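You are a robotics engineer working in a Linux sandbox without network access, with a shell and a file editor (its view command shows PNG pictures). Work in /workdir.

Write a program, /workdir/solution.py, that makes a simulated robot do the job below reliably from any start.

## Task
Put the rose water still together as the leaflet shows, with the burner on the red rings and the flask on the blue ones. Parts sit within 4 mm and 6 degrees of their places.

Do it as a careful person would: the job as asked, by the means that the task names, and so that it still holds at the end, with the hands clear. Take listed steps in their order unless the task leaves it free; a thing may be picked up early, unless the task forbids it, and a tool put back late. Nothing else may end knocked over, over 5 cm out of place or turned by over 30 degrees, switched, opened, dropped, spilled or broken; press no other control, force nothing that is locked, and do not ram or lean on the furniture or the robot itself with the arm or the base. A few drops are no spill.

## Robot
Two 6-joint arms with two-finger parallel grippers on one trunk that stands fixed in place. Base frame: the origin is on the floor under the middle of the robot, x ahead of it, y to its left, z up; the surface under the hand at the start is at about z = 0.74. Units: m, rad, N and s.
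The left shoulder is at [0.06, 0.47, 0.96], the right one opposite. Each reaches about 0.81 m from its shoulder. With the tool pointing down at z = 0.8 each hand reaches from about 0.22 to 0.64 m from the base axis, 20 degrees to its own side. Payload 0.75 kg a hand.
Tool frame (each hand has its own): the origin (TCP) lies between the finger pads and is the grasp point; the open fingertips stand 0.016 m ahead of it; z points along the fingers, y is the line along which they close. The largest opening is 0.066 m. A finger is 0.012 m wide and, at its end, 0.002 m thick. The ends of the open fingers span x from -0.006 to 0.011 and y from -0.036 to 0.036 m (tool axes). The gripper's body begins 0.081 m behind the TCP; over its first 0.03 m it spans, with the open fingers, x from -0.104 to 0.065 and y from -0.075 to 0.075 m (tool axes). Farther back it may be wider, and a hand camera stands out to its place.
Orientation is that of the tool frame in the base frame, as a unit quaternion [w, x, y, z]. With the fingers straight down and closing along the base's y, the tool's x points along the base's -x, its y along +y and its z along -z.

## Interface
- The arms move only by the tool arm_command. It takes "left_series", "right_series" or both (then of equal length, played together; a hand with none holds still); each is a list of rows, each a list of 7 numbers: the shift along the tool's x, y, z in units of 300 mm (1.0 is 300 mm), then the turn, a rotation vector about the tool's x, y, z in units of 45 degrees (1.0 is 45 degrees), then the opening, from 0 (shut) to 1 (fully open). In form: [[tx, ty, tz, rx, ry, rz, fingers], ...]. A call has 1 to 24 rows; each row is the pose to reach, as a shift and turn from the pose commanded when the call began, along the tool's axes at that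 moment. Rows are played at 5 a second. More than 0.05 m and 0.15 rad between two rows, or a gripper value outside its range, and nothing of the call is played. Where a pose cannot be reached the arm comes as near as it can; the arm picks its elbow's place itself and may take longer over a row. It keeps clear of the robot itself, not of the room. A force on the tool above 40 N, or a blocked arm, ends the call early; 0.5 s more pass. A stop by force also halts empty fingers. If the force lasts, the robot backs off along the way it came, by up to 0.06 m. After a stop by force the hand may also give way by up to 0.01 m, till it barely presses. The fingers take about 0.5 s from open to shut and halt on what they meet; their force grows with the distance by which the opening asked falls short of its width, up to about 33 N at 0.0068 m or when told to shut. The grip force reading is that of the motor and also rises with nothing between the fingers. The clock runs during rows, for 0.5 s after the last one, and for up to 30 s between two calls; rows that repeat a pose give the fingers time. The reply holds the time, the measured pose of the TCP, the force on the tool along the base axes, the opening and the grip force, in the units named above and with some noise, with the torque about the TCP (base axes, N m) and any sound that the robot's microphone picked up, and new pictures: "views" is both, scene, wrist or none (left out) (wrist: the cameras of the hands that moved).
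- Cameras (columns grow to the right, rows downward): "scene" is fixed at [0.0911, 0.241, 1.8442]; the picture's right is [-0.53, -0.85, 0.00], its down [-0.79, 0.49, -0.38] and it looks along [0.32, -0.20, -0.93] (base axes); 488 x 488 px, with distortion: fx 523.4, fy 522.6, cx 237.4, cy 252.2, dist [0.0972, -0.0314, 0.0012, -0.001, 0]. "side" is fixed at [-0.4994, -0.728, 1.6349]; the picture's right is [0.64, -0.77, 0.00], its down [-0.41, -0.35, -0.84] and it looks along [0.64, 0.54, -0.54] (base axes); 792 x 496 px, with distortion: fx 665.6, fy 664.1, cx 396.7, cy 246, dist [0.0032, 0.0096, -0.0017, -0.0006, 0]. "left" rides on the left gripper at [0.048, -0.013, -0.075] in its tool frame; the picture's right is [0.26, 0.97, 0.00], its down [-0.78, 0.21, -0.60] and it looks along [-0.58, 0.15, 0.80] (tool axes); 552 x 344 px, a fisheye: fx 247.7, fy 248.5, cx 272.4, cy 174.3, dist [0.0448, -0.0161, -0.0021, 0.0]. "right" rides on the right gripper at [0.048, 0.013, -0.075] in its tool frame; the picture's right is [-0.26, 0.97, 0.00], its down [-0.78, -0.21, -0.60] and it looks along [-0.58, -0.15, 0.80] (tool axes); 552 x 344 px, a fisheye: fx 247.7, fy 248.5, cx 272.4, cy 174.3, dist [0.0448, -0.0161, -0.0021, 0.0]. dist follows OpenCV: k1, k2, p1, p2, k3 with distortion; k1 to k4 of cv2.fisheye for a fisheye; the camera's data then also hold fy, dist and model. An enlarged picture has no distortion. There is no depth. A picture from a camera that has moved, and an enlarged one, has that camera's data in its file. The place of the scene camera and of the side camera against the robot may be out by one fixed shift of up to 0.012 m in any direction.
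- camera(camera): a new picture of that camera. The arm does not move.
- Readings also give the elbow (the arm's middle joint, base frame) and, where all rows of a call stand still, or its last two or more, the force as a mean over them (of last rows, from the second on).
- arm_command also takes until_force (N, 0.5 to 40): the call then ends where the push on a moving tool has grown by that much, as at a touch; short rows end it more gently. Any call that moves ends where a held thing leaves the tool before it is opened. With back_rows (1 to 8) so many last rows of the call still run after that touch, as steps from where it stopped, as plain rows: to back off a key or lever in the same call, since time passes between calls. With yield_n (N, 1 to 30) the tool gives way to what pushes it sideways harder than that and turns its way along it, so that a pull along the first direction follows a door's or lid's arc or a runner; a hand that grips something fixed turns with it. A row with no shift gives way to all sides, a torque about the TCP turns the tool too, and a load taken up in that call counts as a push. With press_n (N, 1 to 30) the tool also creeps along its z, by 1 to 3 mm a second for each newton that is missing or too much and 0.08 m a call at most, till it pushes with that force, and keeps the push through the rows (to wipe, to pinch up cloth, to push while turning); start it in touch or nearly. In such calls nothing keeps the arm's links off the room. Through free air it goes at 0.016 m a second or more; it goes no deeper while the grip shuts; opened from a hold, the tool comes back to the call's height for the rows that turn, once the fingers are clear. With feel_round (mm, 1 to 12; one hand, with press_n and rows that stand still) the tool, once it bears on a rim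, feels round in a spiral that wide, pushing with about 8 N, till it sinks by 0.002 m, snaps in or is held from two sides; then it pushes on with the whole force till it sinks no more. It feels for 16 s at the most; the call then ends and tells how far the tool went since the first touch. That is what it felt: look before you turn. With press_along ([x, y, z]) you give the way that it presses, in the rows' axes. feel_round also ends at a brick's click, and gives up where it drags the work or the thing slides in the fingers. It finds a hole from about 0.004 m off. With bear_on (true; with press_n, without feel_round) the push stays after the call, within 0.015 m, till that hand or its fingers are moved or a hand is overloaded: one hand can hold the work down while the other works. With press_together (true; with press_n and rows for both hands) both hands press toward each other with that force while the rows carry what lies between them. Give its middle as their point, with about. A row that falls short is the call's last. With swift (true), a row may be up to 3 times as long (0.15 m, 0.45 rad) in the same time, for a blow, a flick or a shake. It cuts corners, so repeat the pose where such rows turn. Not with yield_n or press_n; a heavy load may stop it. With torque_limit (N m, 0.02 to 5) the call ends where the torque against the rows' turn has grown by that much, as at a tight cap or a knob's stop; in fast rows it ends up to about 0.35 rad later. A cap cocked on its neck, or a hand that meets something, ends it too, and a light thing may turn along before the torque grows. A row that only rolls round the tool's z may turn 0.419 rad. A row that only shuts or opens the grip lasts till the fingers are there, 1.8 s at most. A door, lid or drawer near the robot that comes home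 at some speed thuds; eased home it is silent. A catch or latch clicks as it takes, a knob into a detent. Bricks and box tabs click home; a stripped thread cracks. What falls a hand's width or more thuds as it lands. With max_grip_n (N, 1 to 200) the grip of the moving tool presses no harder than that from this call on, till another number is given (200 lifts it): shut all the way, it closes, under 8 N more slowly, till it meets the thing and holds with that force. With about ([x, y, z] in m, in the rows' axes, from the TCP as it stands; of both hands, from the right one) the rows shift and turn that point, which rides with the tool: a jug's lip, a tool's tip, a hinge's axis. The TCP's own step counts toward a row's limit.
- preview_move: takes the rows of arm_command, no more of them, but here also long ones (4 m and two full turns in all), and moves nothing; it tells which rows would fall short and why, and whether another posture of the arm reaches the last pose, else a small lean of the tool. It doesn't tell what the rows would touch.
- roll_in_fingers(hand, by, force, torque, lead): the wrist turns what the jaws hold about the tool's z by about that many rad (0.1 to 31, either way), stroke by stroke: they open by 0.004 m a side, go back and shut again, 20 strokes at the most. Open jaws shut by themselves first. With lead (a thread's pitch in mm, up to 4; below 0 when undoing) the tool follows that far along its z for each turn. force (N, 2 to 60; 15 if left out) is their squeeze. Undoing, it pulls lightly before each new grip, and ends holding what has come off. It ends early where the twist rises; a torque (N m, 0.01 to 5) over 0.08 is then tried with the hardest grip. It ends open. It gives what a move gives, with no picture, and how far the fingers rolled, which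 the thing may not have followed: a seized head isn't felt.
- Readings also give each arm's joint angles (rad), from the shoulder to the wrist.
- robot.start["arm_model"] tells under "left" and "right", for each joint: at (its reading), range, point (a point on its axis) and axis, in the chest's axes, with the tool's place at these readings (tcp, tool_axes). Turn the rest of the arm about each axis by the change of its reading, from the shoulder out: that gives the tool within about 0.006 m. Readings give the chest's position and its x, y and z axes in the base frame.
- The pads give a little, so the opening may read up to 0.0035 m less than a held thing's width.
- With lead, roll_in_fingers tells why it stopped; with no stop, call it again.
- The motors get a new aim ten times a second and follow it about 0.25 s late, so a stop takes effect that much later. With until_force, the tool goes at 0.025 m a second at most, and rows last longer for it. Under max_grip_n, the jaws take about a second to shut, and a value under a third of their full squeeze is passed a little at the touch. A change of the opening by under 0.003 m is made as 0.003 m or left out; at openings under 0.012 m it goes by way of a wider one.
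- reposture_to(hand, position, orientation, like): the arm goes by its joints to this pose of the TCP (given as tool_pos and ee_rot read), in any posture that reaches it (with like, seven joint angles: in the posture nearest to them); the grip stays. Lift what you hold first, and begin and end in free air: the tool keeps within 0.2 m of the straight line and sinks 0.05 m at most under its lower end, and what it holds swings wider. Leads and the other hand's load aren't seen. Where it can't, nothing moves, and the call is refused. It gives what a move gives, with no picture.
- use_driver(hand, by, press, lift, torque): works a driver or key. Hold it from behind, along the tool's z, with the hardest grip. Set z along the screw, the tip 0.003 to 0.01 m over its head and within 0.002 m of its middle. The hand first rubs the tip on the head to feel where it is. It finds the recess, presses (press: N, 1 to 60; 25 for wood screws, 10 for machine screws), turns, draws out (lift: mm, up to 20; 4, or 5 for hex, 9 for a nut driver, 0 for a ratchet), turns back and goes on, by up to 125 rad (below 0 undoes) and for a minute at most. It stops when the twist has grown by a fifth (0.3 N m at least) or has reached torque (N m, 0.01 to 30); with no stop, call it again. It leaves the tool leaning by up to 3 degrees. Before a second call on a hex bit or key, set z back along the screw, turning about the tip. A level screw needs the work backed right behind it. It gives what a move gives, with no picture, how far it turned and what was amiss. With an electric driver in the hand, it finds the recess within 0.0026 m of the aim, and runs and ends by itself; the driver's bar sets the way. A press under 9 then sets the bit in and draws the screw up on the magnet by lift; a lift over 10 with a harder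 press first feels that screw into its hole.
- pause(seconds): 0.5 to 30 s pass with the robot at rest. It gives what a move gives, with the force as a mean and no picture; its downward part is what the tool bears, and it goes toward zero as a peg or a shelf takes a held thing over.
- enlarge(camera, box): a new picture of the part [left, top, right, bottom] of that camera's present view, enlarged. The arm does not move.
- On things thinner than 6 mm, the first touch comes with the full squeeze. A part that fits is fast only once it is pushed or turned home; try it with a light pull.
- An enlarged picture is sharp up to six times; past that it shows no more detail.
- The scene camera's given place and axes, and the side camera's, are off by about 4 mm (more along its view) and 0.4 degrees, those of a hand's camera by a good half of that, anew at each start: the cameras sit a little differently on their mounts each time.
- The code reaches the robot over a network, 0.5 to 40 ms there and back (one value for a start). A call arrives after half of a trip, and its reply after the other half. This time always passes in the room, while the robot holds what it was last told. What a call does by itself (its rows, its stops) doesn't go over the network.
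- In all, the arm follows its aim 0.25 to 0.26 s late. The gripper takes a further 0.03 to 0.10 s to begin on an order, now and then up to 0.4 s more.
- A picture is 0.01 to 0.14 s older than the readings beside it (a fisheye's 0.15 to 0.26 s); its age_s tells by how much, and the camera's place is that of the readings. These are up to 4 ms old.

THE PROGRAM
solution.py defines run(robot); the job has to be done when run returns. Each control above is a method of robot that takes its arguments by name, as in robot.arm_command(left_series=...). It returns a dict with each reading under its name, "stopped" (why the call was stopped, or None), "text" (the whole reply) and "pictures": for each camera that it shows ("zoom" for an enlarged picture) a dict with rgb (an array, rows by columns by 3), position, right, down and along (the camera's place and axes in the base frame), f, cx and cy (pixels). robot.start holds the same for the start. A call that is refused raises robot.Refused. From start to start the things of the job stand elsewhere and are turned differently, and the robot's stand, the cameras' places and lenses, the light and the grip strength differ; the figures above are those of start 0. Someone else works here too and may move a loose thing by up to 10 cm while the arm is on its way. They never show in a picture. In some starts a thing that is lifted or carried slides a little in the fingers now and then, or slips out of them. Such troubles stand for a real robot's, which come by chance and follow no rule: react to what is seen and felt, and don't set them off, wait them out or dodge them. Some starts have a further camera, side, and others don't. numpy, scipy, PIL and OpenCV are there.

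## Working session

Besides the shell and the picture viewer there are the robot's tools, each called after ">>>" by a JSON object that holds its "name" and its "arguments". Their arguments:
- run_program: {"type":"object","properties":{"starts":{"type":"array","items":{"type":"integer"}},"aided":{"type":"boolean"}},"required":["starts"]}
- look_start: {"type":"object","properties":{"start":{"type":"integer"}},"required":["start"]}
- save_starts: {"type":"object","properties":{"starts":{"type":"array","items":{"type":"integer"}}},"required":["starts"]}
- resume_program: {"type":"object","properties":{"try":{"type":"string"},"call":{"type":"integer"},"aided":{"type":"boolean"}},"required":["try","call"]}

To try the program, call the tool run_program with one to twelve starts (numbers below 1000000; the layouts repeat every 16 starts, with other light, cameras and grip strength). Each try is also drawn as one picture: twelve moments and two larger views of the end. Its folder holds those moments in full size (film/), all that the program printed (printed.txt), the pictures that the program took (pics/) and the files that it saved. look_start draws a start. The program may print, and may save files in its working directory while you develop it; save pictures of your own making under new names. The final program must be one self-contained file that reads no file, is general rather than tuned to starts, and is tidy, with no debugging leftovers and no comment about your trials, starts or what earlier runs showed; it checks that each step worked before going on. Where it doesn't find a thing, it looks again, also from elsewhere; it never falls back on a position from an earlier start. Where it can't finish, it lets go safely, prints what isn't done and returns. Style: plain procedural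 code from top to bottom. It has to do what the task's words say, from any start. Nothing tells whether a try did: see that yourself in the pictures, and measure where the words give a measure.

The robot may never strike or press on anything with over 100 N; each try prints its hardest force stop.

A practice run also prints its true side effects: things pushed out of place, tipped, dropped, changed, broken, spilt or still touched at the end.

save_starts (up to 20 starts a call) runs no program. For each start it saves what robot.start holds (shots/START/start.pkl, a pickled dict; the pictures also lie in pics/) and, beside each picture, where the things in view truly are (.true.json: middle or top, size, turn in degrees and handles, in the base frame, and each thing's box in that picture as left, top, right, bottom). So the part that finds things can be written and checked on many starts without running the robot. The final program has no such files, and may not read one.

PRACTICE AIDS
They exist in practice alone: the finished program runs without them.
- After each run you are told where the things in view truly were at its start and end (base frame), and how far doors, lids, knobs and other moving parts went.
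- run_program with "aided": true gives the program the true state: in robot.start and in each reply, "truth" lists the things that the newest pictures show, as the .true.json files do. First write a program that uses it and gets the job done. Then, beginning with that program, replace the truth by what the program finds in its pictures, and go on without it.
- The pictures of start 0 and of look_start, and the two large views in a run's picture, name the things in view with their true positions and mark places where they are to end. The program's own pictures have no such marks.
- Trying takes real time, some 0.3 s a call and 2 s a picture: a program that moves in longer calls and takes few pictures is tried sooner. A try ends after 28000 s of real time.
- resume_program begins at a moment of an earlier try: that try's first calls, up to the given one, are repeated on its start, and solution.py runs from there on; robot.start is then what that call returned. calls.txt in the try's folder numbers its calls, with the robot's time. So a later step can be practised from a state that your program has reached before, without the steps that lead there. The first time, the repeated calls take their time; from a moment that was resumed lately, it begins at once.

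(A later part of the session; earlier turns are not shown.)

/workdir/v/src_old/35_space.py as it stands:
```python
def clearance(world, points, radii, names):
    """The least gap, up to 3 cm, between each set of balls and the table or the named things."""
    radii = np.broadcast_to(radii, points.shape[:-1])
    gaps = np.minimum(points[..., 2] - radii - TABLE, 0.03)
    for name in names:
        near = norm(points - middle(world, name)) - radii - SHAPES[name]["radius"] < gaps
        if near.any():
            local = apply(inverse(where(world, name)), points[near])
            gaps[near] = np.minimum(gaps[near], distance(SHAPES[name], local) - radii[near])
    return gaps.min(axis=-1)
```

```bash
cd /workdir && cat src/30_vision.py src/35_space.py src/40_motion.py
```

```text
# ---------------------------------------------------------------- pictures

def project(lens, points):
    """Pixel coordinates of points given in the camera's frame."""
    xy, depth = points[..., :2], points[..., 2:]
    if lens.get("model") == "fisheye":
        angle = np.arctan2(norm(xy)[..., None], depth)
        xy = unit(xy) * angle * np.polyval([*lens["dist"][::-1], 1], np.minimum(angle, 1.5) ** 2)
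    else:
        xy = xy / np.maximum(depth, 1e-3)
        if lens.get("model"):
            k1, k2, p1, p2, k3 = lens["dist"]
            r2 = np.minimum(norm(xy)[..., None] ** 2, 1.0)
            xy = (xy * (np.polyval([k3, k2, k1, 1], r2) + 2 * (xy @ [p2, p1])[..., None])
                  + r2 * [p2, p1])
    return xy * [lens["f"], lens.get("fy", lens["f"])] + [lens["cx"] - 0.5, lens["cy"] - 0.5]


def camera_pose(picture):
    return pose(picture["position"], Rotation.from_matrix(
        np.column_stack([picture[key] for key in ("right", "down", "along")])).as_matrix())


def view_of(picture, camera):
    """A picture made ready for fitting; dark tones are stretched so that their edges count."""
    tone = cv2.GaussianBlur(np.sqrt(np.float32(picture["rgb"]) + 12), (0, 0), 0.7)
    grain = np.median(norm(tone[::4, 2::4] - tone[::4, :-2:4])) / 2
    return {**picture, "eye": camera + " eye", "tone": tone, "faint": max(0.1, 3 * float(grain))}


def edge_maps(view, level):
    """How clearly an edge runs at each of eight slopes, in a picture halved level times."""
    maps = view.setdefault("maps", [])
    if not maps:
        gx, gy = (cv2.Sobel(view["tone"], -1, dx, 1 - dx, scale=1 / 8) for dx in (1, 0))
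        xx, xy, yy = (cv2.GaussianBlur(cv2.transform(m, np.ones((1, 3))), (0, 0), 0.7)
                      for m in (gx * gx, gx * gy, gy * gy))
        size = np.hypot(xx - yy, 2 * xy) + 1e-9
        clear = size / (xx + yy + (2 * view["faint"]) ** 2)
        angles = np.arange(8) * np.pi / 4
        agree = cv2.transform(cv2.merge([(xx - yy) / size, 2 * xy / size]),
                              np.c_[np.cos(angles), np.sin(angles)])
        maps.append(clear[..., None] * (np.square(np.square(np.maximum(agree, 0))) - 3 / 16))
    while len(maps) <= level:
        maps.append(cv2.pyrDown(cv2.dilate(maps[-1], np.ones((3, 3)))))
    return maps[level]


def outline(world, view, name, margin=-3):
    """The edges of a thing in a view: room points, pixels, normals, weights and pixel rates."""
    eye, t = where(world, view["eye"]), where(world, name)
    points, tangents, weights = edges(SHAPES[name], apply(inverse(t), eye[:3, 3]))
    points, tangents = apply(t, points), tangents @ t[:3, :3].T
    local = apply(inverse(eye), points)
    pixels = project(view, local)
    size = np.array(view["rgb"].shape[1::-1])
    keep = np.all((pixels > -margin) & (pixels < size - 1 + margin), axis=1)
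    keep &= (local[:, 2] > 0.5 * norm(local)) & (local[:, 2] > 0.02)
    lifted = points + unit(eye[:3, 3] - points) * 1.5 * MM
    for other in world["pose"]:
        if other in SHAPES and other != name and keep.any():
            back = inverse(where(world, other))
            keep[keep] = ~hides(SHAPES[other], apply(back, lifted[keep]), apply(back, eye[:3, 3]))
    points, tangents, local, pixels = points[keep], tangents[keep], local[keep], pixels[keep]
    rates = np.stack([project(view, local + 1e-6 * row) - pixels for row in eye[:3, :3]], 2) / 1e-6
    along = (rates @ tangents[..., None])[..., 0]
    shown = np.minimum(1, norm(along) * norm(local) / view["f"])
    return {"view": view, "name": name, "points": points, "pixels": pixels, "rates": rates,
            "normals": unit(along)[:, ::-1] * [1, -1], "weights": weights[keep] * shown}


def pixel_rates(world, line):
    """How the pixels of an outline move with each of the filter's numbers."""
    out = np.zeros((len(line["points"]), 2, len(world["cov"])))
    for sign, start in ((1, line["name"]), (-1, line["view"]["eye"])):
        for name in lineage(world, start):
            axes = where(world, world["parent"][name])[:3, :3]
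            lever = line["points"] - where(world, name)[:3, 3]
            both = [line["rates"] @ axes, np.cross(lever[:, None], line["rates"]) @ axes]
            out[:, :, world["slot"][name]] += sign * np.concatenate(both, axis=2)
    return out


def crossings(line, reach):
    """The picture's edges along each normal of an outline: their offsets and strengths."""
    steps = np.arange(-reach - 2, reach + 3)
    normals = line["normals"][:, None]
    colours = 0
    for aside in (-2, -1, 0, 1, 2):
        at = line["pixels"][:, None] + steps[:, None] * normals + aside * normals[..., ::-1] * [1, -1]
        colours += cv2.remap(line["view"]["tone"], np.float32(at), None, cv2.INTER_LINEAR,
                             borderMode=cv2.BORDER_REPLICATE) / 5
    slope = norm(colours[:, 2:] - colours[:, :-2]) / 2 + 1e-6
    before, here, after = slope[:, :-2], slope[:, 1:-1], slope[:, 2:]
    peak = (here > before) & (here >= after)
    offsets = steps[2:-2] + peak * (after - before) / np.maximum(4 * here - 2 * (before + after), 1e-6)
    strength = here ** 2 / (here ** 2 + line["view"]["faint"] ** 2)
    return offsets, peak * strength * np.sqrt(here / cv2.dilate(here, np.ones((1, 7))))


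def agreement(line):
    """For each point of an outline, how well an edge of the picture lies on it (0 to 1)."""
    if not len(line["points"]):
        return np.zeros(0)
    offsets, strength = crossings(line, 3)
    slack = np.hypot(0.95, 0.17 * MM * norm(line["rates"][:, :1]))
    return np.max(strength * np.exp(-0.5 * (offsets / slack) ** 2), axis=1)


def covariance_root(world):
    free = np.diag(world["cov"]) > 0
    values, vectors = np.linalg.eigh(world["cov"][free][:, free])
    keep = values > 1e-13
    return np.eye(len(free))[:, free] @ (vectors[:, keep] * np.sqrt(values[keep]))


def correct(world, before, step):
    for name, t in before.items():
        world["pose"][name] = nudged(t, step[world["slot"][name]])


def outlines(world, views, names, margin=-3):
    lines = [outline(world, view, name, margin) for view in views for name in names]
    return [line for line in lines if line["weights"].sum() > 3]


def evenly(weights, count):
    """The indices of so many points, spread by their weights."""
    return np.searchsorted(np.cumsum(weights), (np.arange(count) + 0.5) / count * weights.sum())


def search(world, views, names, root):
    """Tries many corrections that the covariance allows, coarse to fine; gives the best."""
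    lines = outlines(world, views, names)
    if not lines:
        return np.zeros(root.shape[1])
    chance = np.random.default_rng(0)
    shares = np.array([np.sqrt(line["weights"].sum()) for line in lines])
    probes = []
    for line, share in zip(lines, shares / shares.sum()):
        i = evenly(line["weights"], int(300 * share) + 1)
        slopes = np.round(heading(line["normals"][i]) * 8 / np.pi).astype(int) % 8
        probes.append((line["view"], line["pixels"][i], slopes, pixel_rates(world, line)[i] @ root))
    rates = np.concatenate([probe[3] for probe in probes])
    gains, ways = np.linalg.eigh(np.tensordot(rates, rates, ((0, 1), (0, 1))) / len(rates))
    ways, gains = ways[:, gains > 0.1], np.sqrt(gains[gains > 0.1])
    best = np.zeros((1, len(gains)))
    if not len(gains) or gains.max() < 1.2:
        return ways @ best[0]
    top = int(np.clip(np.log2(gains.max() / 3), 0, 4))
    for stage, level in enumerate([top, top] + list(np.repeat(np.arange(top, -1, -1), 2))):
        spread = 1 / np.hypot(1.5, gains / (0.8 * 2 ** level)) if stage else 1.2
        tries = np.repeat(best, (1200 if stage else 5000) // len(best), axis=0)
        tries = np.vstack([best, tries + spread * chance.standard_normal(tries.shape)])
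        score = -0.003 * np.sum(tries ** 2, axis=1)
        for view, pixels, slopes, rate in probes:
            maps = edge_maps(view, level)
            at = (np.float32(rate @ ways) @ np.float32(tries.T) + np.float32(pixels[..., None]))
            at = (at / 2 ** int(level) + 0.5).astype(np.int32)
            rows, columns = at[:, 1].clip(0, maps.shape[0] - 1), at[:, 0].clip(0, maps.shape[1] - 1)
            score += maps[rows, columns, slopes[:, None]].sum(axis=0) / len(rates)
        order = np.argsort(-score)[:300]
        spots = tries[order] * gains / 2 ** level
        crowded = np.tril(norm(spots[:, None] - spots) < 1.5, -1).any(axis=1)
        best = tries[order[~crowded][:16]]
    return ways @ best[0]


def flaws(line):
    """The ways in which a whole outline may be off, as no shape or lens is exact: shift and size."""
    spokes = line["pixels"] - line["pixels"].mean(axis=0)
    growth = np.sum(spokes * line["normals"], axis=1) / norm(spokes).mean()
    error = (1.2 if line["name"] in SOCKETS else 0.2) * MM * norm(line["rates"][:, 0]).mean()
    return np.c_[line["normals"], growth] * np.hypot(0.35, error)


def fit(world, views, names):
    """Moves the filter's frames until the named things lie on their edges in the views."""
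    before, root = dict(world["pose"]), covariance_root(world)
    state = search(world, views, names, root)
    count, doubt = len(state), np.eye(len(state))
    for widths in ((2.5, 2.5, 2, 1.5), (1.5, 1.2, 1, 1), (0.8, 0.8, 0.8)):
        correct(world, before, root @ state[:count])
        lines = outlines(world, views, names)
        if not lines:
            break
        rates = np.vstack([np.sum(pixel_rates(world, line) * line["normals"][..., None], axis=1)
                           for line in lines])
        rates = np.hstack([rates @ root, block_diag(*map(flaws, lines))])
        state = np.r_[state[:count], np.zeros(3 * len(lines))]
        offsets, strength = (np.vstack(m) for m in zip(*[crossings(line, 6) for line in lines]))
        offsets = offsets + (rates @ state)[:, None]
        trust = np.concatenate([line["weights"] * min(0.5, 40 / line["weights"].sum())
                                / (0.4 ** 2 + (0.12 * MM * norm(line["rates"][:, 0])) ** 2)
                                for line in lines])
        for width in widths:
            match = strength * np.exp(-0.5 * ((offsets - (rates @ state)[:, None]) / width) ** 2)
            total = match.sum(axis=1) + 1e-12
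            weighted = rates.T * (trust * total / (total + 0.15))
            doubt = np.linalg.inv(np.eye(len(state)) + weighted @ rates)
            state = doubt @ (weighted @ (np.sum(match * offsets, axis=1) / total))
    correct(world, before, root @ state[:count])
    world["cov"] = root @ doubt[:count, :count] @ root.T


def match_of(world, views, names):
    """The share of the things' edges that the views confirm, and how much edge is in sight."""
    lines = outlines(world, views, names)
    amount = sum(line["weights"].sum() for line in lines)
    return sum(agreement(line) @ line["weights"] for line in lines) / max(amount, 1), amount


# ---------------------------------------------------------------- free space

SIDEWAYS, ELBOW_SIDEWAYS = 0.615, 0.52
STAND_FRONT, STAND_TOP = 0.19, 0.85


def clearance(world, points, radii, names, most=0.025):
    """The least gap, up to most, between each set of balls and the named things."""
    radii = np.broadcast_to(radii, points.shape[:-1])
    gaps = np.full(radii.shape, most)
    for name in names:
        corners = apply(where(world, name), SHAPES[name]["hull"])
        outside = np.maximum(corners.min(axis=0) - points, points - corners.max(axis=0))
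        near = np.maximum(np.maximum(outside[..., 0], outside[..., 1]), outside[..., 2]) - radii < gaps
        if near.any():
            local = apply(inverse(where(world, name)), points[near])
            gaps[near] = np.minimum(gaps[near], distance(SHAPES[name], local) - radii[near])
    return gaps.min(axis=-1)


def room_gap(points, radii):
    """The least gap between each set of balls and the table, the robot's stand or the sides."""
    x, y, z = np.moveaxis(points, -1, 0)
    gaps = [z - TABLE, np.maximum(x - STAND_FRONT, z - STAND_TOP), SIDEWAYS - y]
    return np.min(np.min(gaps, axis=0) - radii, axis=-1)


def arm_gap(world, hand, q, opening, names, load=None):
    """For each posture, the least gap between the arm with its load and the room."""
    links, balls = arm_at(world, hand, q), hand_balls(opening)
    if load:
        skin = apply(world["pose"][load], SHAPES[load]["skin"])
        balls = np.vstack([balls, np.c_[skin, np.zeros(len(skin))]])
    forearm = apply(links[2], np.outer([0.15, 0.2, 0.25], UP))
    points = np.concatenate([apply(links[6], balls[:, :3]), forearm], axis=-2)
    radii = np.r_[balls[:, 3], [0.045] * 3]
    return np.min([clearance(world, points, radii, names), room_gap(points, radii),
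                   ELBOW_SIDEWAYS + 0.012 - links[2][..., 1, 3]], axis=0)


def straight(world, hand, start, goal):
    """Joint angles along the tool's straight way from the posture start to the pose goal."""
    first = arm_at(world, hand, start)[6]
    step = difference(goal, first)
    parts = np.linspace(0, 1, int(norm(step[:3]) / 0.012) + 2)[1:]
    return np.vstack([start, reach(world, hand, np.array([nudged(first, p * step) for p in parts]))])


def route(world, hand, goal, opening):
    """Joint angles along a short clear way to a posture: out, across and in."""
    load = held_by(world, hand)
    names = things(world) + [other(hand), f"{other(hand)} link 2"]
    names += [f"{other(hand)} finger {side}" for side in (-1, 1)]
    legs = []
    for q in (world[hand]["q"], goal):
        tool = arm_at(world, hand, q)[6]
        inward = unit((SHOULDER[hand] - tool[:3, 3]) * [1, 1, 0])
        legs.append([])
        for rise in (0, 0.03, 0.06, 0.1, 0.14, 0.19, 0.25, 0.31):
            for back in (0, 0.04, 0.12):
                way = straight(world, hand, q, shifted(tool, rise * UP + back * inward))
                if leeway(way).min() >= min(0, leeway(q)) - 0.02:
                    gaps = arm_gap(world, hand, way, opening, names, load)
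                    legs[-1].append((way, gaps))
    for margin in (0.018, 0.008):
        outs, ins = ([way for way, gaps in found if gaps[-1] > margin
                      and gaps.min() > min(margin / 2, gaps[0] - 2 * MM)] for found in legs)
        ends = [[arm_at(world, hand, way[[0, -1]])[6][:, :3, 3] for way in ways] for ways in (outs, ins)]
        lengths = {(i, j): norm(a[1] - a[0]) + norm(b[1] - a[1]) + norm(b[1] - b[0])
                   + 5 * bool(load) * max(0, world["edge"] + 0.04 - min(a[1, 0], b[1, 0]))
                   for i, a in enumerate(ends[0]) for j, b in enumerate(ends[1])}
        for i, j in sorted(lengths, key=lengths.get):
            a, b = outs[i][-1], ins[j][-1]
            across = np.linspace(a, b, int(norm((b - a) * [6, 6, 4, 2, 2, 1]) / 0.2) + 2)
            if all(arm_gap(world, hand, across[k::4], opening, names, load).min(initial=1) > margin
                   for k in (2, 0, 1, 3)):
                return np.vstack([outs[i], across, ins[j][::-1]])
    raise Trouble(f"the {hand} hand finds no clear way")


# ---------------------------------------------------------------- moving the arms

def play(robot, world, hand, aims):
    """Sends the arm through these commanded joint angles, one row for each."""
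    arm = world[hand]
    tools = [tool_at(hand, arm["aim"])]
    for goal in tool_at(hand, aims):
        first, step = tools[-1], difference(goal, tools[-1])
        count = int(max(norm(step[:3]) / 0.048, norm(step[3:]) / 0.14)) + 1
        tools += [nudged(first, step * (k + 1) / count) for k in range(count)]
    while len(tools) > 1:
        steps = np.array([difference(inverse(tools[0]) @ t, np.eye(4)) for t in tools[1:25]])
        steps = steps[np.maximum.accumulate(norm(steps[:, 3:])) < 2.5]
        rows = np.c_[steps[:, :3] / 0.3, steps[:, 3:] / (45 * DEG),
                     np.full(len(steps), arm["opening"] / WIDEST)]
        reply = robot.arm_command(**{f"{hand}_series": rows.tolist()})
        take_reading(world, hand, reply)
        if reply["stopped"] or "out of reach" in reply["text"]:
            arm["aim"] = arm["q"]
            raise Trouble(reply["stopped"] or f"the {hand} hand fell short")
        tools = tools[len(steps):]
    arm["aim"] = aims[-1]


def lead(world, hand, q, sense):
    """How far commands must run ahead of joints that turn in this sense, for weight and friction."""
    links = arm_at(world, hand, q)
    out = norm((links[3][..., :2, 3] + links[6][..., :2, 3]) / 2 - SHOULDER[hand][:2])[..., None]
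    sag = np.array([0, 0, 6.5, 0, 1.5, 0]) + out * [0, 49.5, 0, 0, 0, 0]
    friction = np.array([2.8, 5, 7.5, 2.7, 4, 3.5]) + out * [0, 31, 0, 0, 0, 0]
    return (sense * friction - sag) / 1000


def follow(robot, world, hand, way, pace):
    """Leads the joints along a way, easing in and out; pace is the longest row (m)."""
    tools = tool_at(hand, way)
    steps = np.array([difference(b, a) for a, b in zip(tools, tools[1:])])
    marks = np.r_[0, np.cumsum(np.maximum(norm(steps[:, :3]), 0.3 * norm(steps[:, 3:])) + 1e-9)]
    count = np.arange(int(marks[-1] / pace) + 4)
    speeds = np.minimum(1, np.minimum(0.35 * (count + 1), 0.15 * 2.0 ** count[::-1]))
    times = np.cumsum(np.r_[speeds, np.zeros(4 if marks[-1] > 0.06 else 1)]) / speeds.sum() * marks[-1]
    q, lately = (np.column_stack([np.interp(t, marks, column) for column in way.T])
                 for t in (times, times - 0.012))
    play(robot, world, hand, q + lead(world, hand, q, np.clip((q - lately) / 0.002, -1, 1)))


def glide(robot, world, hand, goal, pace=0.012):
    way = straight(world, hand, world[hand]["q"], goal)
    if leeway(way[1:]).min() < -0.1:
        raise Trouble(f"the {hand} hand cannot reach")
    follow(robot, world, hand, way, pace)


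def travel(robot, world, hand, goal, opening=None):
    """Goes round whatever is in the way to a pose, and sets the fingers before it arrives."""
    arm, q = world[hand], reach(world, hand, goal)
    opening = arm["opening"] if opening is None else opening
    if leeway(q) < -0.1:
        raise Trouble(f"the {hand} hand cannot reach")
    if np.abs(q - arm["q"]).max() > 0.03:
        follow(robot, world, hand, route(world, hand, q, max(opening, arm["width"])), 0.035)
    if opening != arm["opening"]:
        set_fingers(robot, world, hand, opening)


def settle(robot, world, hand, goal, point, tolerance):
    """Glides to a pose, and again until a point of the tool's frame is where that pose puts it."""
    for _ in range(5):
        glide(robot, world, hand, goal)
        if norm((apply(where(world, hand), point) - apply(goal, point)) / tolerance) < 1:
            return


def set_fingers(robot, world, hand, opening):
    world[hand]["opening"] = min(opening, WIDEST)
    play(robot, world, hand, np.tile(world[hand]["aim"], (2, 1)))


def pointing(position, azimuth, tilt):
    """A tool pose whose fingers lean from straight down toward an azimuth."""
    return pose(position, about(2, azimuth) @ about(1, np.pi - tilt))


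def backed(tool, way):
    return tool @ pose(-way * UP)


def withdraw(robot, world, hand):
    """Raises an arm from its work, straight up if it is too hemmed in to plan a way."""
    q = world[hand]["q"]
    raised = np.clip(q - [0, 0.25, 0, 0, 0, 0], JOINT_LOW, JOINT_HIGH)
    way = np.array([q, raised])
    with contextlib.suppress(Trouble):
        way = route(world, hand, raised, world[hand]["width"])
    follow(robot, world, hand, way, 0.02)


def park(robot, world, hand):
    """Takes a hand out of the scene camera's view, and gives it an exactly known command."""
    side = np.sign(SHOULDER[hand][1])
    goal = pointing((0.04, 0.2 * side, 0.98), -95 * DEG * side, 0)
    if things(world):
        travel(robot, world, hand, arm_at(world, hand, joints_for(hand, goal))[6], WIDEST)
    world[hand]["aim"] = joints_for(hand, goal)
    take_reading(world, hand, robot.reposture_to(
        hand=hand, position=goal[:3, 3].tolist(),
        orientation=np.roll(Rotation.from_matrix(goal[:3, :3]).as_quat(), 1).tolist(),
        like=np.insert(world[hand]["aim"] * SENSE[hand], 2, 0).tolist()))
```

```bash
cd /workdir && cat src/45_look.py src/50_survey.py
```

```text
# ---------------------------------------------------------------- looking

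GOOD_MATCH = 0.42
# Spreads (shift, turn) to allow a thing in turn when it is looked at again.
AT_REST = [(0.7 * MM, 0.6 * DEG), (4 * MM, 6 * DEG)]
ROUGHLY = [(3 * MM, 6 * DEG), (7 * MM, 13 * DEG)]
IN_HAND = np.array([(1, 0.3, 1, 10, 25, 10), (4, 0.7, 4, 50, 150, 50), (7, 1, 7, 80, 300, 80)]) / 1000


def close_up(robot, world, camera, point, radius):
    """A list with the enlarged view of a ball in the room; empty if the camera cannot see it."""
    lens = world["lenses"][camera]
    local = apply(inverse(where(world, camera + " eye")), point)
    centre, size = project(lens, local), np.array(lens["rgb"].shape[1::-1])
    half = int(np.clip(lens["f"] * radius / norm(local), 36, size.min() / 2))
    if local[2] < 0.02 or np.any(np.abs(centre - size / 2) > size / 2 + half / 2):
        return []
    x, y = (int(value) for value in np.clip(centre, half, size - half))
    reply = robot.enlarge(camera=camera, box=[x - half, y - half, x + half, y + half])
    return [take_view(world, camera, reply["pictures"]["zoom"])]


def in_sight(world, view, name):
    """Whether half or more of a thing should show in a view."""
    return richness(name, match_of(world, [view], [name])[1]) > 0.8


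def look_around(robot, world, hand):
    """Calibrates an arm by all that its camera sees, and notes loose parts that have gone."""
    views = [take_view(world, hand, robot.camera(camera=hand)["pictures"][hand])]
    eye = where(world, hand + " eye")[:3, 3]
    names = [name for name in things(world, "leaflet") if norm(middle(world, name) - eye) < 0.6]
    trial = snapshot(world)
    fit(trial, views, names)
    matches = {name: match_of(trial, views, [name])[0] for name in names}
    if sum(match > GOOD_MATCH for match in matches.values()) > 1:
        fit(world, views, [name for name in names if matches[name] > GOOD_MATCH])
        for name in names:
            if (name in STEPS and not seated(world, name) and matches[name] < 0.25
                    and norm(middle(world, name) - eye) < 0.3 and in_sight(world, views[0], name)
                    and not examine(robot, world, name, [hand])):
                world["lost"].add(name)


def confirm(world, views, name, spreads, beside=(), pivot=None, guesses=()):
    """Fits a thing, allowing it ever wider spreads, and then from each further guess at its pose.

    Gives how well it matches in the first view; if it is not seen there, all stays as it was.
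    """
    best, score = None, 0
    tries = [(world["pose"][name], spread) for spread in spreads] + [(t, spreads[0]) for t in guesses]
    for attempt, (guess, spread) in enumerate(tries):
        trial = snapshot(world)
        trial["pose"][name] = guess
        loosen(trial, name, spread, pivot)
        for frame in [*beside, *[world["parent"][view["eye"]] for view in views]]:
            if attempt and (frame in STEPS or frame in HANDS):
                loosen(trial, frame, (1.5 * MM, 0.007))
        fit(trial, views, [name, *beside])
        if match_of(trial, views[:1], [name])[0] < GOOD_MATCH:
            continue
        matches, amounts = np.array([match_of(trial, [view], [thing])
                                     for thing in (name, *beside) for view in views]).T
        weights = np.sqrt(amounts) * np.where(np.arange(len(amounts)) < len(views), 3, 1)
        if np.average(matches, weights=weights) > score:
            best, score = trial, np.average(matches, weights=weights) + (0 if attempt else 0.02)
        if matches[amounts > 25].min(initial=1) > 0.55 and not guesses:
            break
    if not best:
        return 0
    world.update(best)
    return match_of(world, views[:1], [name])[0]


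def neighbours(world, name, count=3):
    """The nearest things, which help to place a camera."""
    skin = apply(where(world, name), SHAPES[name]["skin"])
    gaps = {thing: clearance(world, skin, 0, [thing], 0.1) for thing in things(world, name, "leaflet", *SOCKETS)}
    return [thing for thing in sorted(gaps, key=gaps.get)[:count] if gaps[thing] < 0.1]


def sight(robot, world, name, cameras, spreads, pivot=None, guesses=()):
    """Takes close views of a thing and fits it, together with its neighbours."""
    point, radius = middle(world, name) - 0.01 * UP, SHAPES[name]["radius"] + 0.025
    views = [view for camera in cameras for view in close_up(robot, world, camera, point, radius)]
    views.sort(key=lambda view: match_of(world, [view], [name])[1] < 12)
    beside = neighbours(world, name)
    for thing in beside:
        loosen(world, thing, (0.4 * MM, 0.4 * MM, 0.2 * MM, 0.003, 0.003, 0.003))
    return confirm(world, views, name, spreads, beside, pivot, guesses)


def examine(robot, world, name, cameras):
    """Sights a thing whose pose is only roughly known: it may lie flatter, or be turned."""
    t, centre, guesses = world["pose"][name], SHAPES[name]["middle"], []
    if name in STEPS:
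        tilts = np.abs(lying_tilts(name))
        tilt = tilts[np.abs(tilts - angle_between(t[:3, 2], UP)).argmin()]
        flat = swing(t[:3, 2], about(2, heading(t[:3, 2])) @ about(1, tilt) @ UP)
        spins = about(2, np.arange(0, {"coil": 360, "tripod": 120}.get(name, 1), 30) * DEG)
        guesses = list(pose(apply(t, centre), np.vstack([flat @ t[:3, :3] @ spins, t[:3, :3] @ spins[1:]]))
                       @ pose(-centre))
    return sight(robot, world, name, cameras, ROUGHLY, guesses=guesses)


def watch_place(hand):
    return np.array([0.34, 0.37 * np.sign(SHOULDER[hand][1]), 1.0])


def watch(robot, world, hand):
    """Has an idle hand look at the base from its own side."""
    place = watch_place(hand)
    if norm(where(world, hand)[:3, 3] - place) > 0.05:
        target = middle(world, "base") if "base" in world["pose"] else [0.47, 0, TABLE]
        travel(robot, world, hand, pointing(place, heading(target - place), 33 * DEG), WIDEST)
        look_around(robot, world, hand)


# ---------------------------------------------------------------- finding things

AREA = np.array([(0.15, -0.66), (1.1, 0.64)])
GRAIN = 0.8 * MM
BORDER = 110


def top_view(robot, world, camera):
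    """A camera's enlarged pictures of the table, joined into one view straight down."""
    eye, lens = where(world, camera + " eye"), world["lenses"][camera]
    down = pose(eye[:3, 3], about(0, np.pi))
    set_frame(world, camera + " top eye", inverse(eye) @ down, parent=camera + " eye")
    xs, ys = np.arange(*AREA[:, 0], GRAIN), np.arange(*AREA[::-1, 1], -GRAIN)
    to_eye = inverse(eye)[:3] @ [[GRAIN, 0, xs[0]], [0, -GRAIN, ys[0]], [0, 0, TABLE], [0, 0, 1]]
    spots = np.mgrid[50:len(xs) - 50:20, 50:len(ys) - 50:20, 1:2].reshape(3, -1).T @ to_eye.T
    pixels, size = project(lens, spots[spots[:, 2] > 0.7 * norm(spots)]), lens["rgb"].shape[1::-1]
    pixels = pixels[np.all((pixels > 0) & (pixels < size), axis=1)]
    first, total = pixels.min(axis=0), np.zeros((len(ys), len(xs), 4), np.float32)
    for cell in np.unique((pixels - first) // 132, axis=0):
        x, y = (int(value) for value in np.clip(first + cell * 132 - 10, 0, np.subtract(size, 152)))
        tile = robot.enlarge(camera=camera, box=[x, y, x + 152, y + 152])["pictures"]["zoom"]
        to_tile = [[tile["f"], 0, tile["cx"] - 0.5], [0, tile.get("fy", tile["f"]), tile["cy"] - 0.5], UP]
        fade = np.outer(*map(np.bartlett, tile["rgb"].shape[:2]))[..., None]
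        total += cv2.warpPerspective(np.float32(np.dstack([tile["rgb"] * fade, fade])), to_tile @ to_eye,
                                     (len(xs), len(ys)), flags=cv2.INTER_LINEAR | cv2.WARP_INVERSE_MAP)
    return view_of({"rgb": np.uint8(total[..., :3] / (total[..., 3:] + 1e-9)),
                    "f": (eye[2, 3] - TABLE) / GRAIN, "cx": (eye[0, 3] - xs[0]) / GRAIN + 0.5,
                    "cy": (ys[0] - eye[1, 3]) / GRAIN + 0.5}, camera + " top")


# Colours as log(red / green), log(blue / green) and log(green), each less that of the boards'
# mats, and how widely each of the three varies over a thing.
COPPER, STEEL = (0.56, -0.46, -0.55, 0.16, 0.14, 0.55), (0.09, -0.06, 0.4, 0.07, 0.08, 0.35)
COLOURS = {
    "base": (0.08, -0.05, 0.24, 0.04, 0.04, 0.25), "stove": (0.09, -0.03, -0.9, 0.06, 0.06, 0.35),
    "tripod": (0.09, -0.03, -0.45, 0.06, 0.06, 0.4), "boiler": COPPER, "bucket": COPPER,
    "dome": COPPER, "pipe": COPPER, "coil": COPPER, "column": (0.26, -0.72, -0.45, 0.09, 0.2, 0.4),
    "burner": (0.28, -0.86, -0.2, 0.08, 0.16, 0.4), "basket": (0.45, 0.05, -0.4, 0.35, 0.16, 0.4),
    "flask": (-0.38, 0.53, -0.3, 0.13, 0.13, 0.4), "funnel": STEEL, "thermometer": STEEL,
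    "wick": STEEL,
}
# Scores from which a find is taken as sure, and as worth a closer look.
SURE, LIKELY = 0.63, 0.42


def pixels_of(world, view, points):
    return project(view, apply(inverse(where(world, view["eye"])), points))


def point_at(world, view, pixels, height):
    eye = where(world, view["eye"])
    rays = (pixels + 0.5 - [view["cx"], view["cy"]]) @ eye[:3, :2].T + view["f"] * eye[:3, 2]
    return eye[:3, 3] + rays * (height - eye[2, 3]) / rays[..., 2:]


def sampled(image, pixels):
    return cv2.remap(image, np.float32(pixels[None]), None, cv2.INTER_LINEAR)[0]


def ground(world, points):
    """The height of the table, a board or the base under each point."""
    heights = np.full(len(points), TABLE)
    for name, size in (*[(board, (140, 150, 10)) for board in SOCKETS], ("base", (128, 62, 16))):
        if name in world["pose"]:
            local = apply(inverse(where(world, name)), points)
            heights[np.all(np.abs(local[:, :2]) < np.multiply(size[:2], MM), axis=1)] += size[2] * MM
    return heights


def hover(world, name, t):
    """How far a part at the pose t would be above the ground."""
    corners = apply(t, SHAPES[name]["hull"])
    return np.min(corners[:, 2] - ground(world, corners))


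@functools.cache
def resting_tilts(name, margin):
    """The turns about its x axis in which a part lies on a flat top, even if rocked by margin degrees."""
    tilts = np.arange(-179, 181) * DEG
    corners = SHAPES[name]["hull"] - SHAPES[name]["skin"].mean(axis=0) * UP
    heights = -np.min(about(0, tilts)[:, 2] @ corners.T, axis=1)
    lowest = np.min([np.roll(heights, step) for step in range(-margin, margin + 1)], axis=0)
    return tilts[(heights <= lowest) & ((tilts >= 0) | (name == "pipe"))]


def lying_tilts(name):
    """The tilts in which a part may be found: upright, or in any way that it can lie."""
    return np.array([0] + [tilt for tilt in resting_tilts(name, 5) if abs(tilt) > 40 * DEG])


def oddness(name, rotations):
    """How unlikely it is to find a thing turned like this."""
    tilts = angle_between(rotations[..., :3, 2], UP)
    askew = np.abs(tilts[..., None] - lying_tilts(name)).min(axis=-1)
    return 0.15 * askew + 0.015 * tilts ** 2


@functools.cache
def likely_turns(name, propped):
    """The rotations in which to look for a thing: as it lies flat, or propped on a board's edge."""
    if name not in STEPS:
        return about(2, np.arange(*((0, 360, 3) if name == "base" else (-116, -63, 1))) * DEG)
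    step = np.clip(6 * MM / SHAPES[name]["radius"], 4 * DEG, 14 * DEG)
    slants = np.arange(step, 29 * DEG, step) if propped and name != "pipe" else np.zeros(0)
    turns = []
    for tilt in np.add.outer(lying_tilts(name), np.r_[0, slants, -slants]).ravel():
        sweep = 2 * np.pi * (1 if name == "pipe" else np.sin(tilt) + 1e-6)
        count = max(0, int(np.ceil(sweep / step)))
        turns += list(about(2, np.linspace(0, 2 * np.pi, count, endpoint=False)) @ about(0, tilt))
    return np.array(turns)


def read_colours(world, view):
    """Gives a top view its hues at half size, and how common each of them is on the table."""
    logs = np.log(np.float32(cv2.pyrDown(view["rgb"])) + 10)
    mat = np.mgrid[-120:121:10, -120:121:10, 10:11].reshape(3, -1).T * MM
    mats = np.vstack([sampled(logs, pixels_of(world, view, apply(where(world, board), mat)) / 2)
                      for board in SOCKETS])
    mats = mats[mats[:, 1] > np.percentile(mats[:, 1], 90) - 0.6]
    hues = (logs - np.median(mats, axis=0)) @ np.float32([[1, 0, 0], [-1, -1, 1], [0, 1, 0]])
    spots = point_at(world, view, 2 * np.indices(hues.shape[1::-1]).T, TABLE)
    if "edge" not in world:
        rows = np.abs(spots[:, 0, 1]) < 0.45
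        wood = cv2.erode(np.uint8(hues[rows] @ [0.5, 1, 0] < -0.08), np.ones((9, 5)))
        world["edge"] = spots[rows][0, int(np.median(wood.argmax(axis=1))) - 2, 0]
    on_table = (np.abs(spots[..., 0] - world["edge"] - 0.28) < 0.29) & (np.abs(spots[..., 1]) < SIDEWAYS)
    on_table &= cv2.erode(logs[..., 1], np.ones((7, 7))) > np.log(10.5)
    patches = cv2.connectedComponents(np.uint8((hues[..., 0] > 0.25) & (hues[..., 1] > 0.06)))[1]
    cloth = np.uint8((patches > 0) & (np.bincount(patches.ravel())[patches] > 1300))
    on_table &= cv2.distanceTransform(1 - cloth, cv2.DIST_L2, 3) > 13
    bins = np.int32(np.clip(hues / [0.06, 0.06, 0.2] + 24, 0, 47)) @ [48 * 48, 48, 1]
    common = np.bincount(bins[on_table], minlength=48 ** 3)[bins] / on_table.sum() / (0.06 * 0.06 * 0.2)
    view.update(hues=hues, spots=spots, common=np.float32(common), open=on_table)


def colour_odds(view, name):
    """How likely each pixel that is still unexplained shows the thing."""
    mean, spread = np.float32(COLOURS[name]).reshape(2, 3)
    density = np.exp(-0.5 * norm((view["hues"] - mean) / spread) ** 2) / (16 * spread.prod())
    return view["open"] * density / (density + view["common"] + 0.006 / spread.prod())


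def covered(world, view, name):
    """A window of a top view at half size, and the pixels in it that a thing covers."""
    t = where(world, name)
    pixels = pixels_of(world, view, apply(t, SHAPES[name]["hull"]))[:, ::-1] / 2
    low = np.clip(pixels.min(axis=0) - 8, 0, np.subtract(view["open"].shape, 2))
    window = tuple(map(slice, np.int32(low), np.int32(np.maximum(pixels.max(axis=0) + 8, low + 2))))
    spots = apply(inverse(t), view["spots"][window].reshape(-1, 3))
    hidden = hides(SHAPES[name], spots, apply(inverse(t), where(world, view["eye"])[:3, 3]))
    return window, hidden.reshape(view["open"][window].shape)


def explain(world, view, name):
    """Takes the pixels of a known thing, or the edges of a flat one, out of the search."""
    window, inside = covered(world, view, name)
    marks = np.zeros(view["open"].shape, np.uint8)
    marks[window] = inside
    if name == "base" or name in SOCKETS:
        marks = cv2.morphologyEx(marks, cv2.MORPH_GRADIENT, np.ones((3, 3)))
        for line in outlines(world, [view], [name]):
            strokes = line["pixels"][:, None] + line["normals"][:, None, ::-1] * [[2, -2], [-2, 2]]
            cv2.polylines(marks, np.int32(strokes / 2 + 0.5), False, 1)
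    view["open"] &= cv2.dilate(marks, np.ones((3, 3))) == 0


@functools.cache
def sketch(name, eye):
    """A hundred short strokes along a thing's edges as seen from an eye, and the amount of edge."""
    points, tangents, weights = edges(SHAPES[name], np.array(eye))
    i = evenly(weights, 100)
    return np.vstack([points[i], points[i] + MM * tangents[i]]), weights.sum()


def richness(name, amount):
    """A match counts for more, the more of a thing's edges it takes in."""
    return (amount / sketch(name, (0.3, 0.3, 1))[1]) ** 0.3


def scan(world, view, name, evidence, pixel, reach, rotations):
    """Slides a thing's outlines over the evidence round a pixel; the best score and pose of each."""
    shape, eye = SHAPES[name], where(world, view["eye"])
    half, found = int(reach / GRAIN / 2), []
    windows = np.lib.stride_tricks.sliding_window_view(evidence, (2 * half + 1,) * 2, axis=(1, 2))
    to_eye = eye[:3, 3] - point_at(world, view, pixel, TABLE)
    if name in STEPS and name != "pipe":
        rotations = rotations @ about(2, heading(to_eye @ rotations))
    heights = TABLE + 5 * MM * (name in STEPS) - np.min(
        rotations[:, 2] @ (shape["hull"] - shape["middle"]).T, axis=1, keepdims=True)
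    seen_as = inverse(eye) @ pose(point_at(world, view, pixel, heights), rotations) @ pose(-shape["middle"])
    for rotation, t in zip(rotations, seen_as):
        strokes, amount = sketch(name, tuple(np.round(to_eye @ rotation * 20) / 20))
        here, ahead = project(view, apply(t, strokes)).reshape(2, -1, 2)
        slopes = np.round(heading(ahead - here) * 8 / np.pi + 4).astype(int) % 8
        corners = np.round(here / 2).astype(int) + BORDER - half
        scores = windows[(slopes, *np.clip(corners, 0, np.subtract(windows.shape[1:3], 1)).T)].mean(axis=0)
        found.append((2 * scores.max() * richness(name, amount), *divmod(scores.argmax(), len(scores))))
    found = np.array(found)
    places = point_at(world, view, pixel + 2 * (found[:, 1:] - half), heights)
    return zip(found[:, 0] - oddness(name, rotations), pose(places, rotations))


def best_of(name, found, count, per_place):
    """The poses with the best scores that differ from each other."""
    chosen, axis = [], 0 if name in ("base", "pipe", *FIXTURES) else 2
    for _, guess in sorted(found, key=lambda item: -item[0]):
        near = [t for t in chosen if norm(t[:3, 3] - guess[:3, 3]) < 0.7 * SHAPES[name]["radius"]]
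        if len(near) < per_place and all(t[:3, axis] @ guess[:3, axis] < 0.98 for t in near):
            chosen.append(guess)
        if len(chosen) == count:
            break
    return chosen


def refine(world, view, name, guess, odds):
    """Fits a thing from a guess at its middle and rotation; gives a score and its pose."""
    trial, t = snapshot(world), guess @ pose(-SHAPES[name]["middle"])
    trial["cov"] *= 0
    ray = where(world, view["eye"])[:3, 3] - guess[:3, 3]
    for _ in range(2):
        if name in STEPS:
            set_frame(trial, name, shifted(t, -hover(world, name, t) * ray / ray[2]),
                      np.array([2, 2, 1, 100, 100, 100]) / 1000)
        else:
            set_frame(trial, name, t, ROUGHLY[0])
        fit(trial, [view], [name])
        t = where(trial, name)
    score, amount = match_of(trial, [view], [name])
    score *= richness(name, amount)
    if name in STEPS and amount:
        window, inside = covered(trial, view, name)
        around = cv2.distanceTransform(np.uint8(~inside), cv2.DIST_L2, 3)
        tint, spill = (odds[window][some].sum() / max(1, some.sum())
                       for some in (inside, (around > 1) & (around < 6)))
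        clash = -clearance(world, apply(t, SHAPES[name]["skin"]), 0, things(world, name, *SOCKETS), -3 * MM) - 3 * MM
        pixels = outline(trial, view, name)["pixels"]
        score *= min(1, 0.5 + sampled(np.float32(view["open"]), pixels / 2).mean())
        score += 0.4 * (tint - spill) - oddness(name, t) - 20 * clash
    elif name == "base":
        rings = SHAPES[name]["creases"][SHAPES[name]["creases"][:, 2] > 18 * MM, :3]
        hues = sampled(view["hues"], pixels_of(world, view, apply(t, rings)) / 2)
        score += min(0, np.mean((hues[:, 1] - hues[:, 0]) * np.sign(rings[:, 0])) - 0.1)
    return score, t


def detect(world, view, name):
    """Looks for a thing all over a top view; gives the best score and pose."""
    radius, evidence, odds = SHAPES[name]["radius"], edge_maps(view, 1), None
    if name in FIXTURES:
        before, *way, reach = FIXTURES[name]
        places = [np.r_[where(world, before)[:2, 3] + way, TABLE + SHAPES[name]["middle"][2]]]
    else:
        reach, places, odds = 0.012 + 0.7 * radius, [], colour_odds(view, name)
        evidence = evidence * np.float32(0.3 * view["open"] + 0.7 * cv2.dilate(odds, np.ones((5, 5))))[..., None]
        size = (int(min(radius, 0.05) / GRAIN) | 1,) * 2
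        blobs = np.sqrt(np.abs(cv2.blur(np.maximum(evidence, 0) ** 2, size))).sum(axis=2)
        for _ in range(16):
            at = cv2.minMaxLoc(blobs)[3]
            places.append(view["spots"][at[::-1]])
            cv2.circle(blobs, at, int(0.6 * reach / GRAIN), 0, -1)
    if radius > 0.03:
        evidence = (evidence + cv2.blur(cv2.dilate(evidence, np.ones((3, 3))), (3, 3))) / 2
    evidence = np.pad(evidence.T.copy(), ((0, 0), (BORDER, BORDER), (BORDER, BORDER)))
    for propped in (False, True):
        found = [item for pixel in pixels_of(world, view, np.array(places))
                 for item in scan(world, view, name, evidence, pixel, reach, likely_turns(name, propped))]
        reach, places = 0.015, [t[:3, 3] for t in best_of(name, found, 3, 1)]
    found = [refine(world, view, name, guess, odds)
             for guess in best_of(name, found, 8 if name in STEPS else 2, 5)]
    if name in ("coil", "tripod"):
        spins = about(2, np.arange(1, 8) * np.pi / 4 / WAYS_ROUND.get(name, 1))
        found += [refine(world, view, name, t @ pose(SHAPES[name]["middle"], spin), odds)
                  for t in best_of(name, found, 2, 2) for spin in spins]
    return max(found, key=lambda item: item[0])


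def check_table(world, view):
    """Places the scene camera anew by the known things, and notes those that it no longer sees."""
    loosen(world, "scene eye", (5 * MM, 0.3 * DEG))
    fit(world, [view], things(world, *world["lost"]))
    for name in things(world, *FIXTURES, *world["lost"]):
        if (not riders(world, name) and in_sight(world, view, name)
                and not confirm(snapshot(world), [view], name, AT_REST)):
            world["lost"].add(name)
    for name in world["lost"].intersection(things(world)):
        if not seated(world, name) and not riders(world, name):
            del world["pose"][name], world["parent"][name]


def search_table(world, view, scores):
    """Looks for the lost things in a top view, and enters each where it has scored best so far."""
    for name in FIXTURES:
        if name in world["lost"]:
            set_frame(world, name, detect(world, view, name)[1], (3 * MM, 2 * DEG))
            world["lost"].remove(name)
    read_colours(world, view)
    for name in world["pose"]:
        if name in SHAPES and name not in world["lost"]:
            explain(world, view, name)
    for name in [name for name in COLOURS if name in world["lost"]]:
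        score, t = detect(world, view, name)
        if score > (SURE + 0.08 if seated(world, name) else scores.get(name, LIKELY)):
            if seated(world, name):
                world["lost"].update([STEPS[name][0], *riders(world, name)])
            set_frame(world, name, t, (3 * MM, 3 * DEG))
            explain(world, view, name)
            scores[name] = score
            if score > SURE or name == "base":
                world["lost"].remove(name)


def search_seats(robot, world):
    """Looks for each lost part in its seat, where that is ready for it."""
    for name, (host, *_) in STEPS.items():
        if name in world["lost"] and (host == "base" or seated(world, host)):
            before = [world[key].get(name) for key in ("pose", "parent")]
            set_frame(world, name, shifted(seat_of(world, name), 2 * MM * UP))
            if any(examine(robot, world, name, hands) > 0.52 for hands in (HANDS, HANDS[::-1])):
                world["lost"].remove(name)
                note_seat(world, name)
            elif before[0] is None:
                del world["pose"][name], world["parent"][name]
            else:
                set_frame(world, name, before[0], (2 * MM, 2 * DEG), before[1])


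def survey(robot, world):
    """Finds all things: from above, and those still in doubt also with the hands' cameras."""
    for hand in HANDS:
        park(robot, world, hand)
    view, scores = top_view(robot, world, "scene"), {}
    if things(world):
        check_table(world, view)
    search_table(world, view, scores)
    world["surveys"] += 1
    for hand in HANDS:
        watch(robot, world, hand)
    if "base" in world["pose"]:
        search_seats(robot, world)
    for hand in HANDS[::-1]:
        if world["lost"]:
            side, out = np.sign(SHOULDER[hand][1]), (0.35, 0.27, 0.15)[world["surveys"] % 3]
            travel(robot, world, hand, pointing((world["edge"] + 0.11, side * out, 1.1), -0.3 * side, 0))
            look_around(robot, world, hand)
            search_table(world, top_view(robot, world, hand), scores)
            watch(robot, world, hand)
    world["lost"].difference_update(things(world))
```

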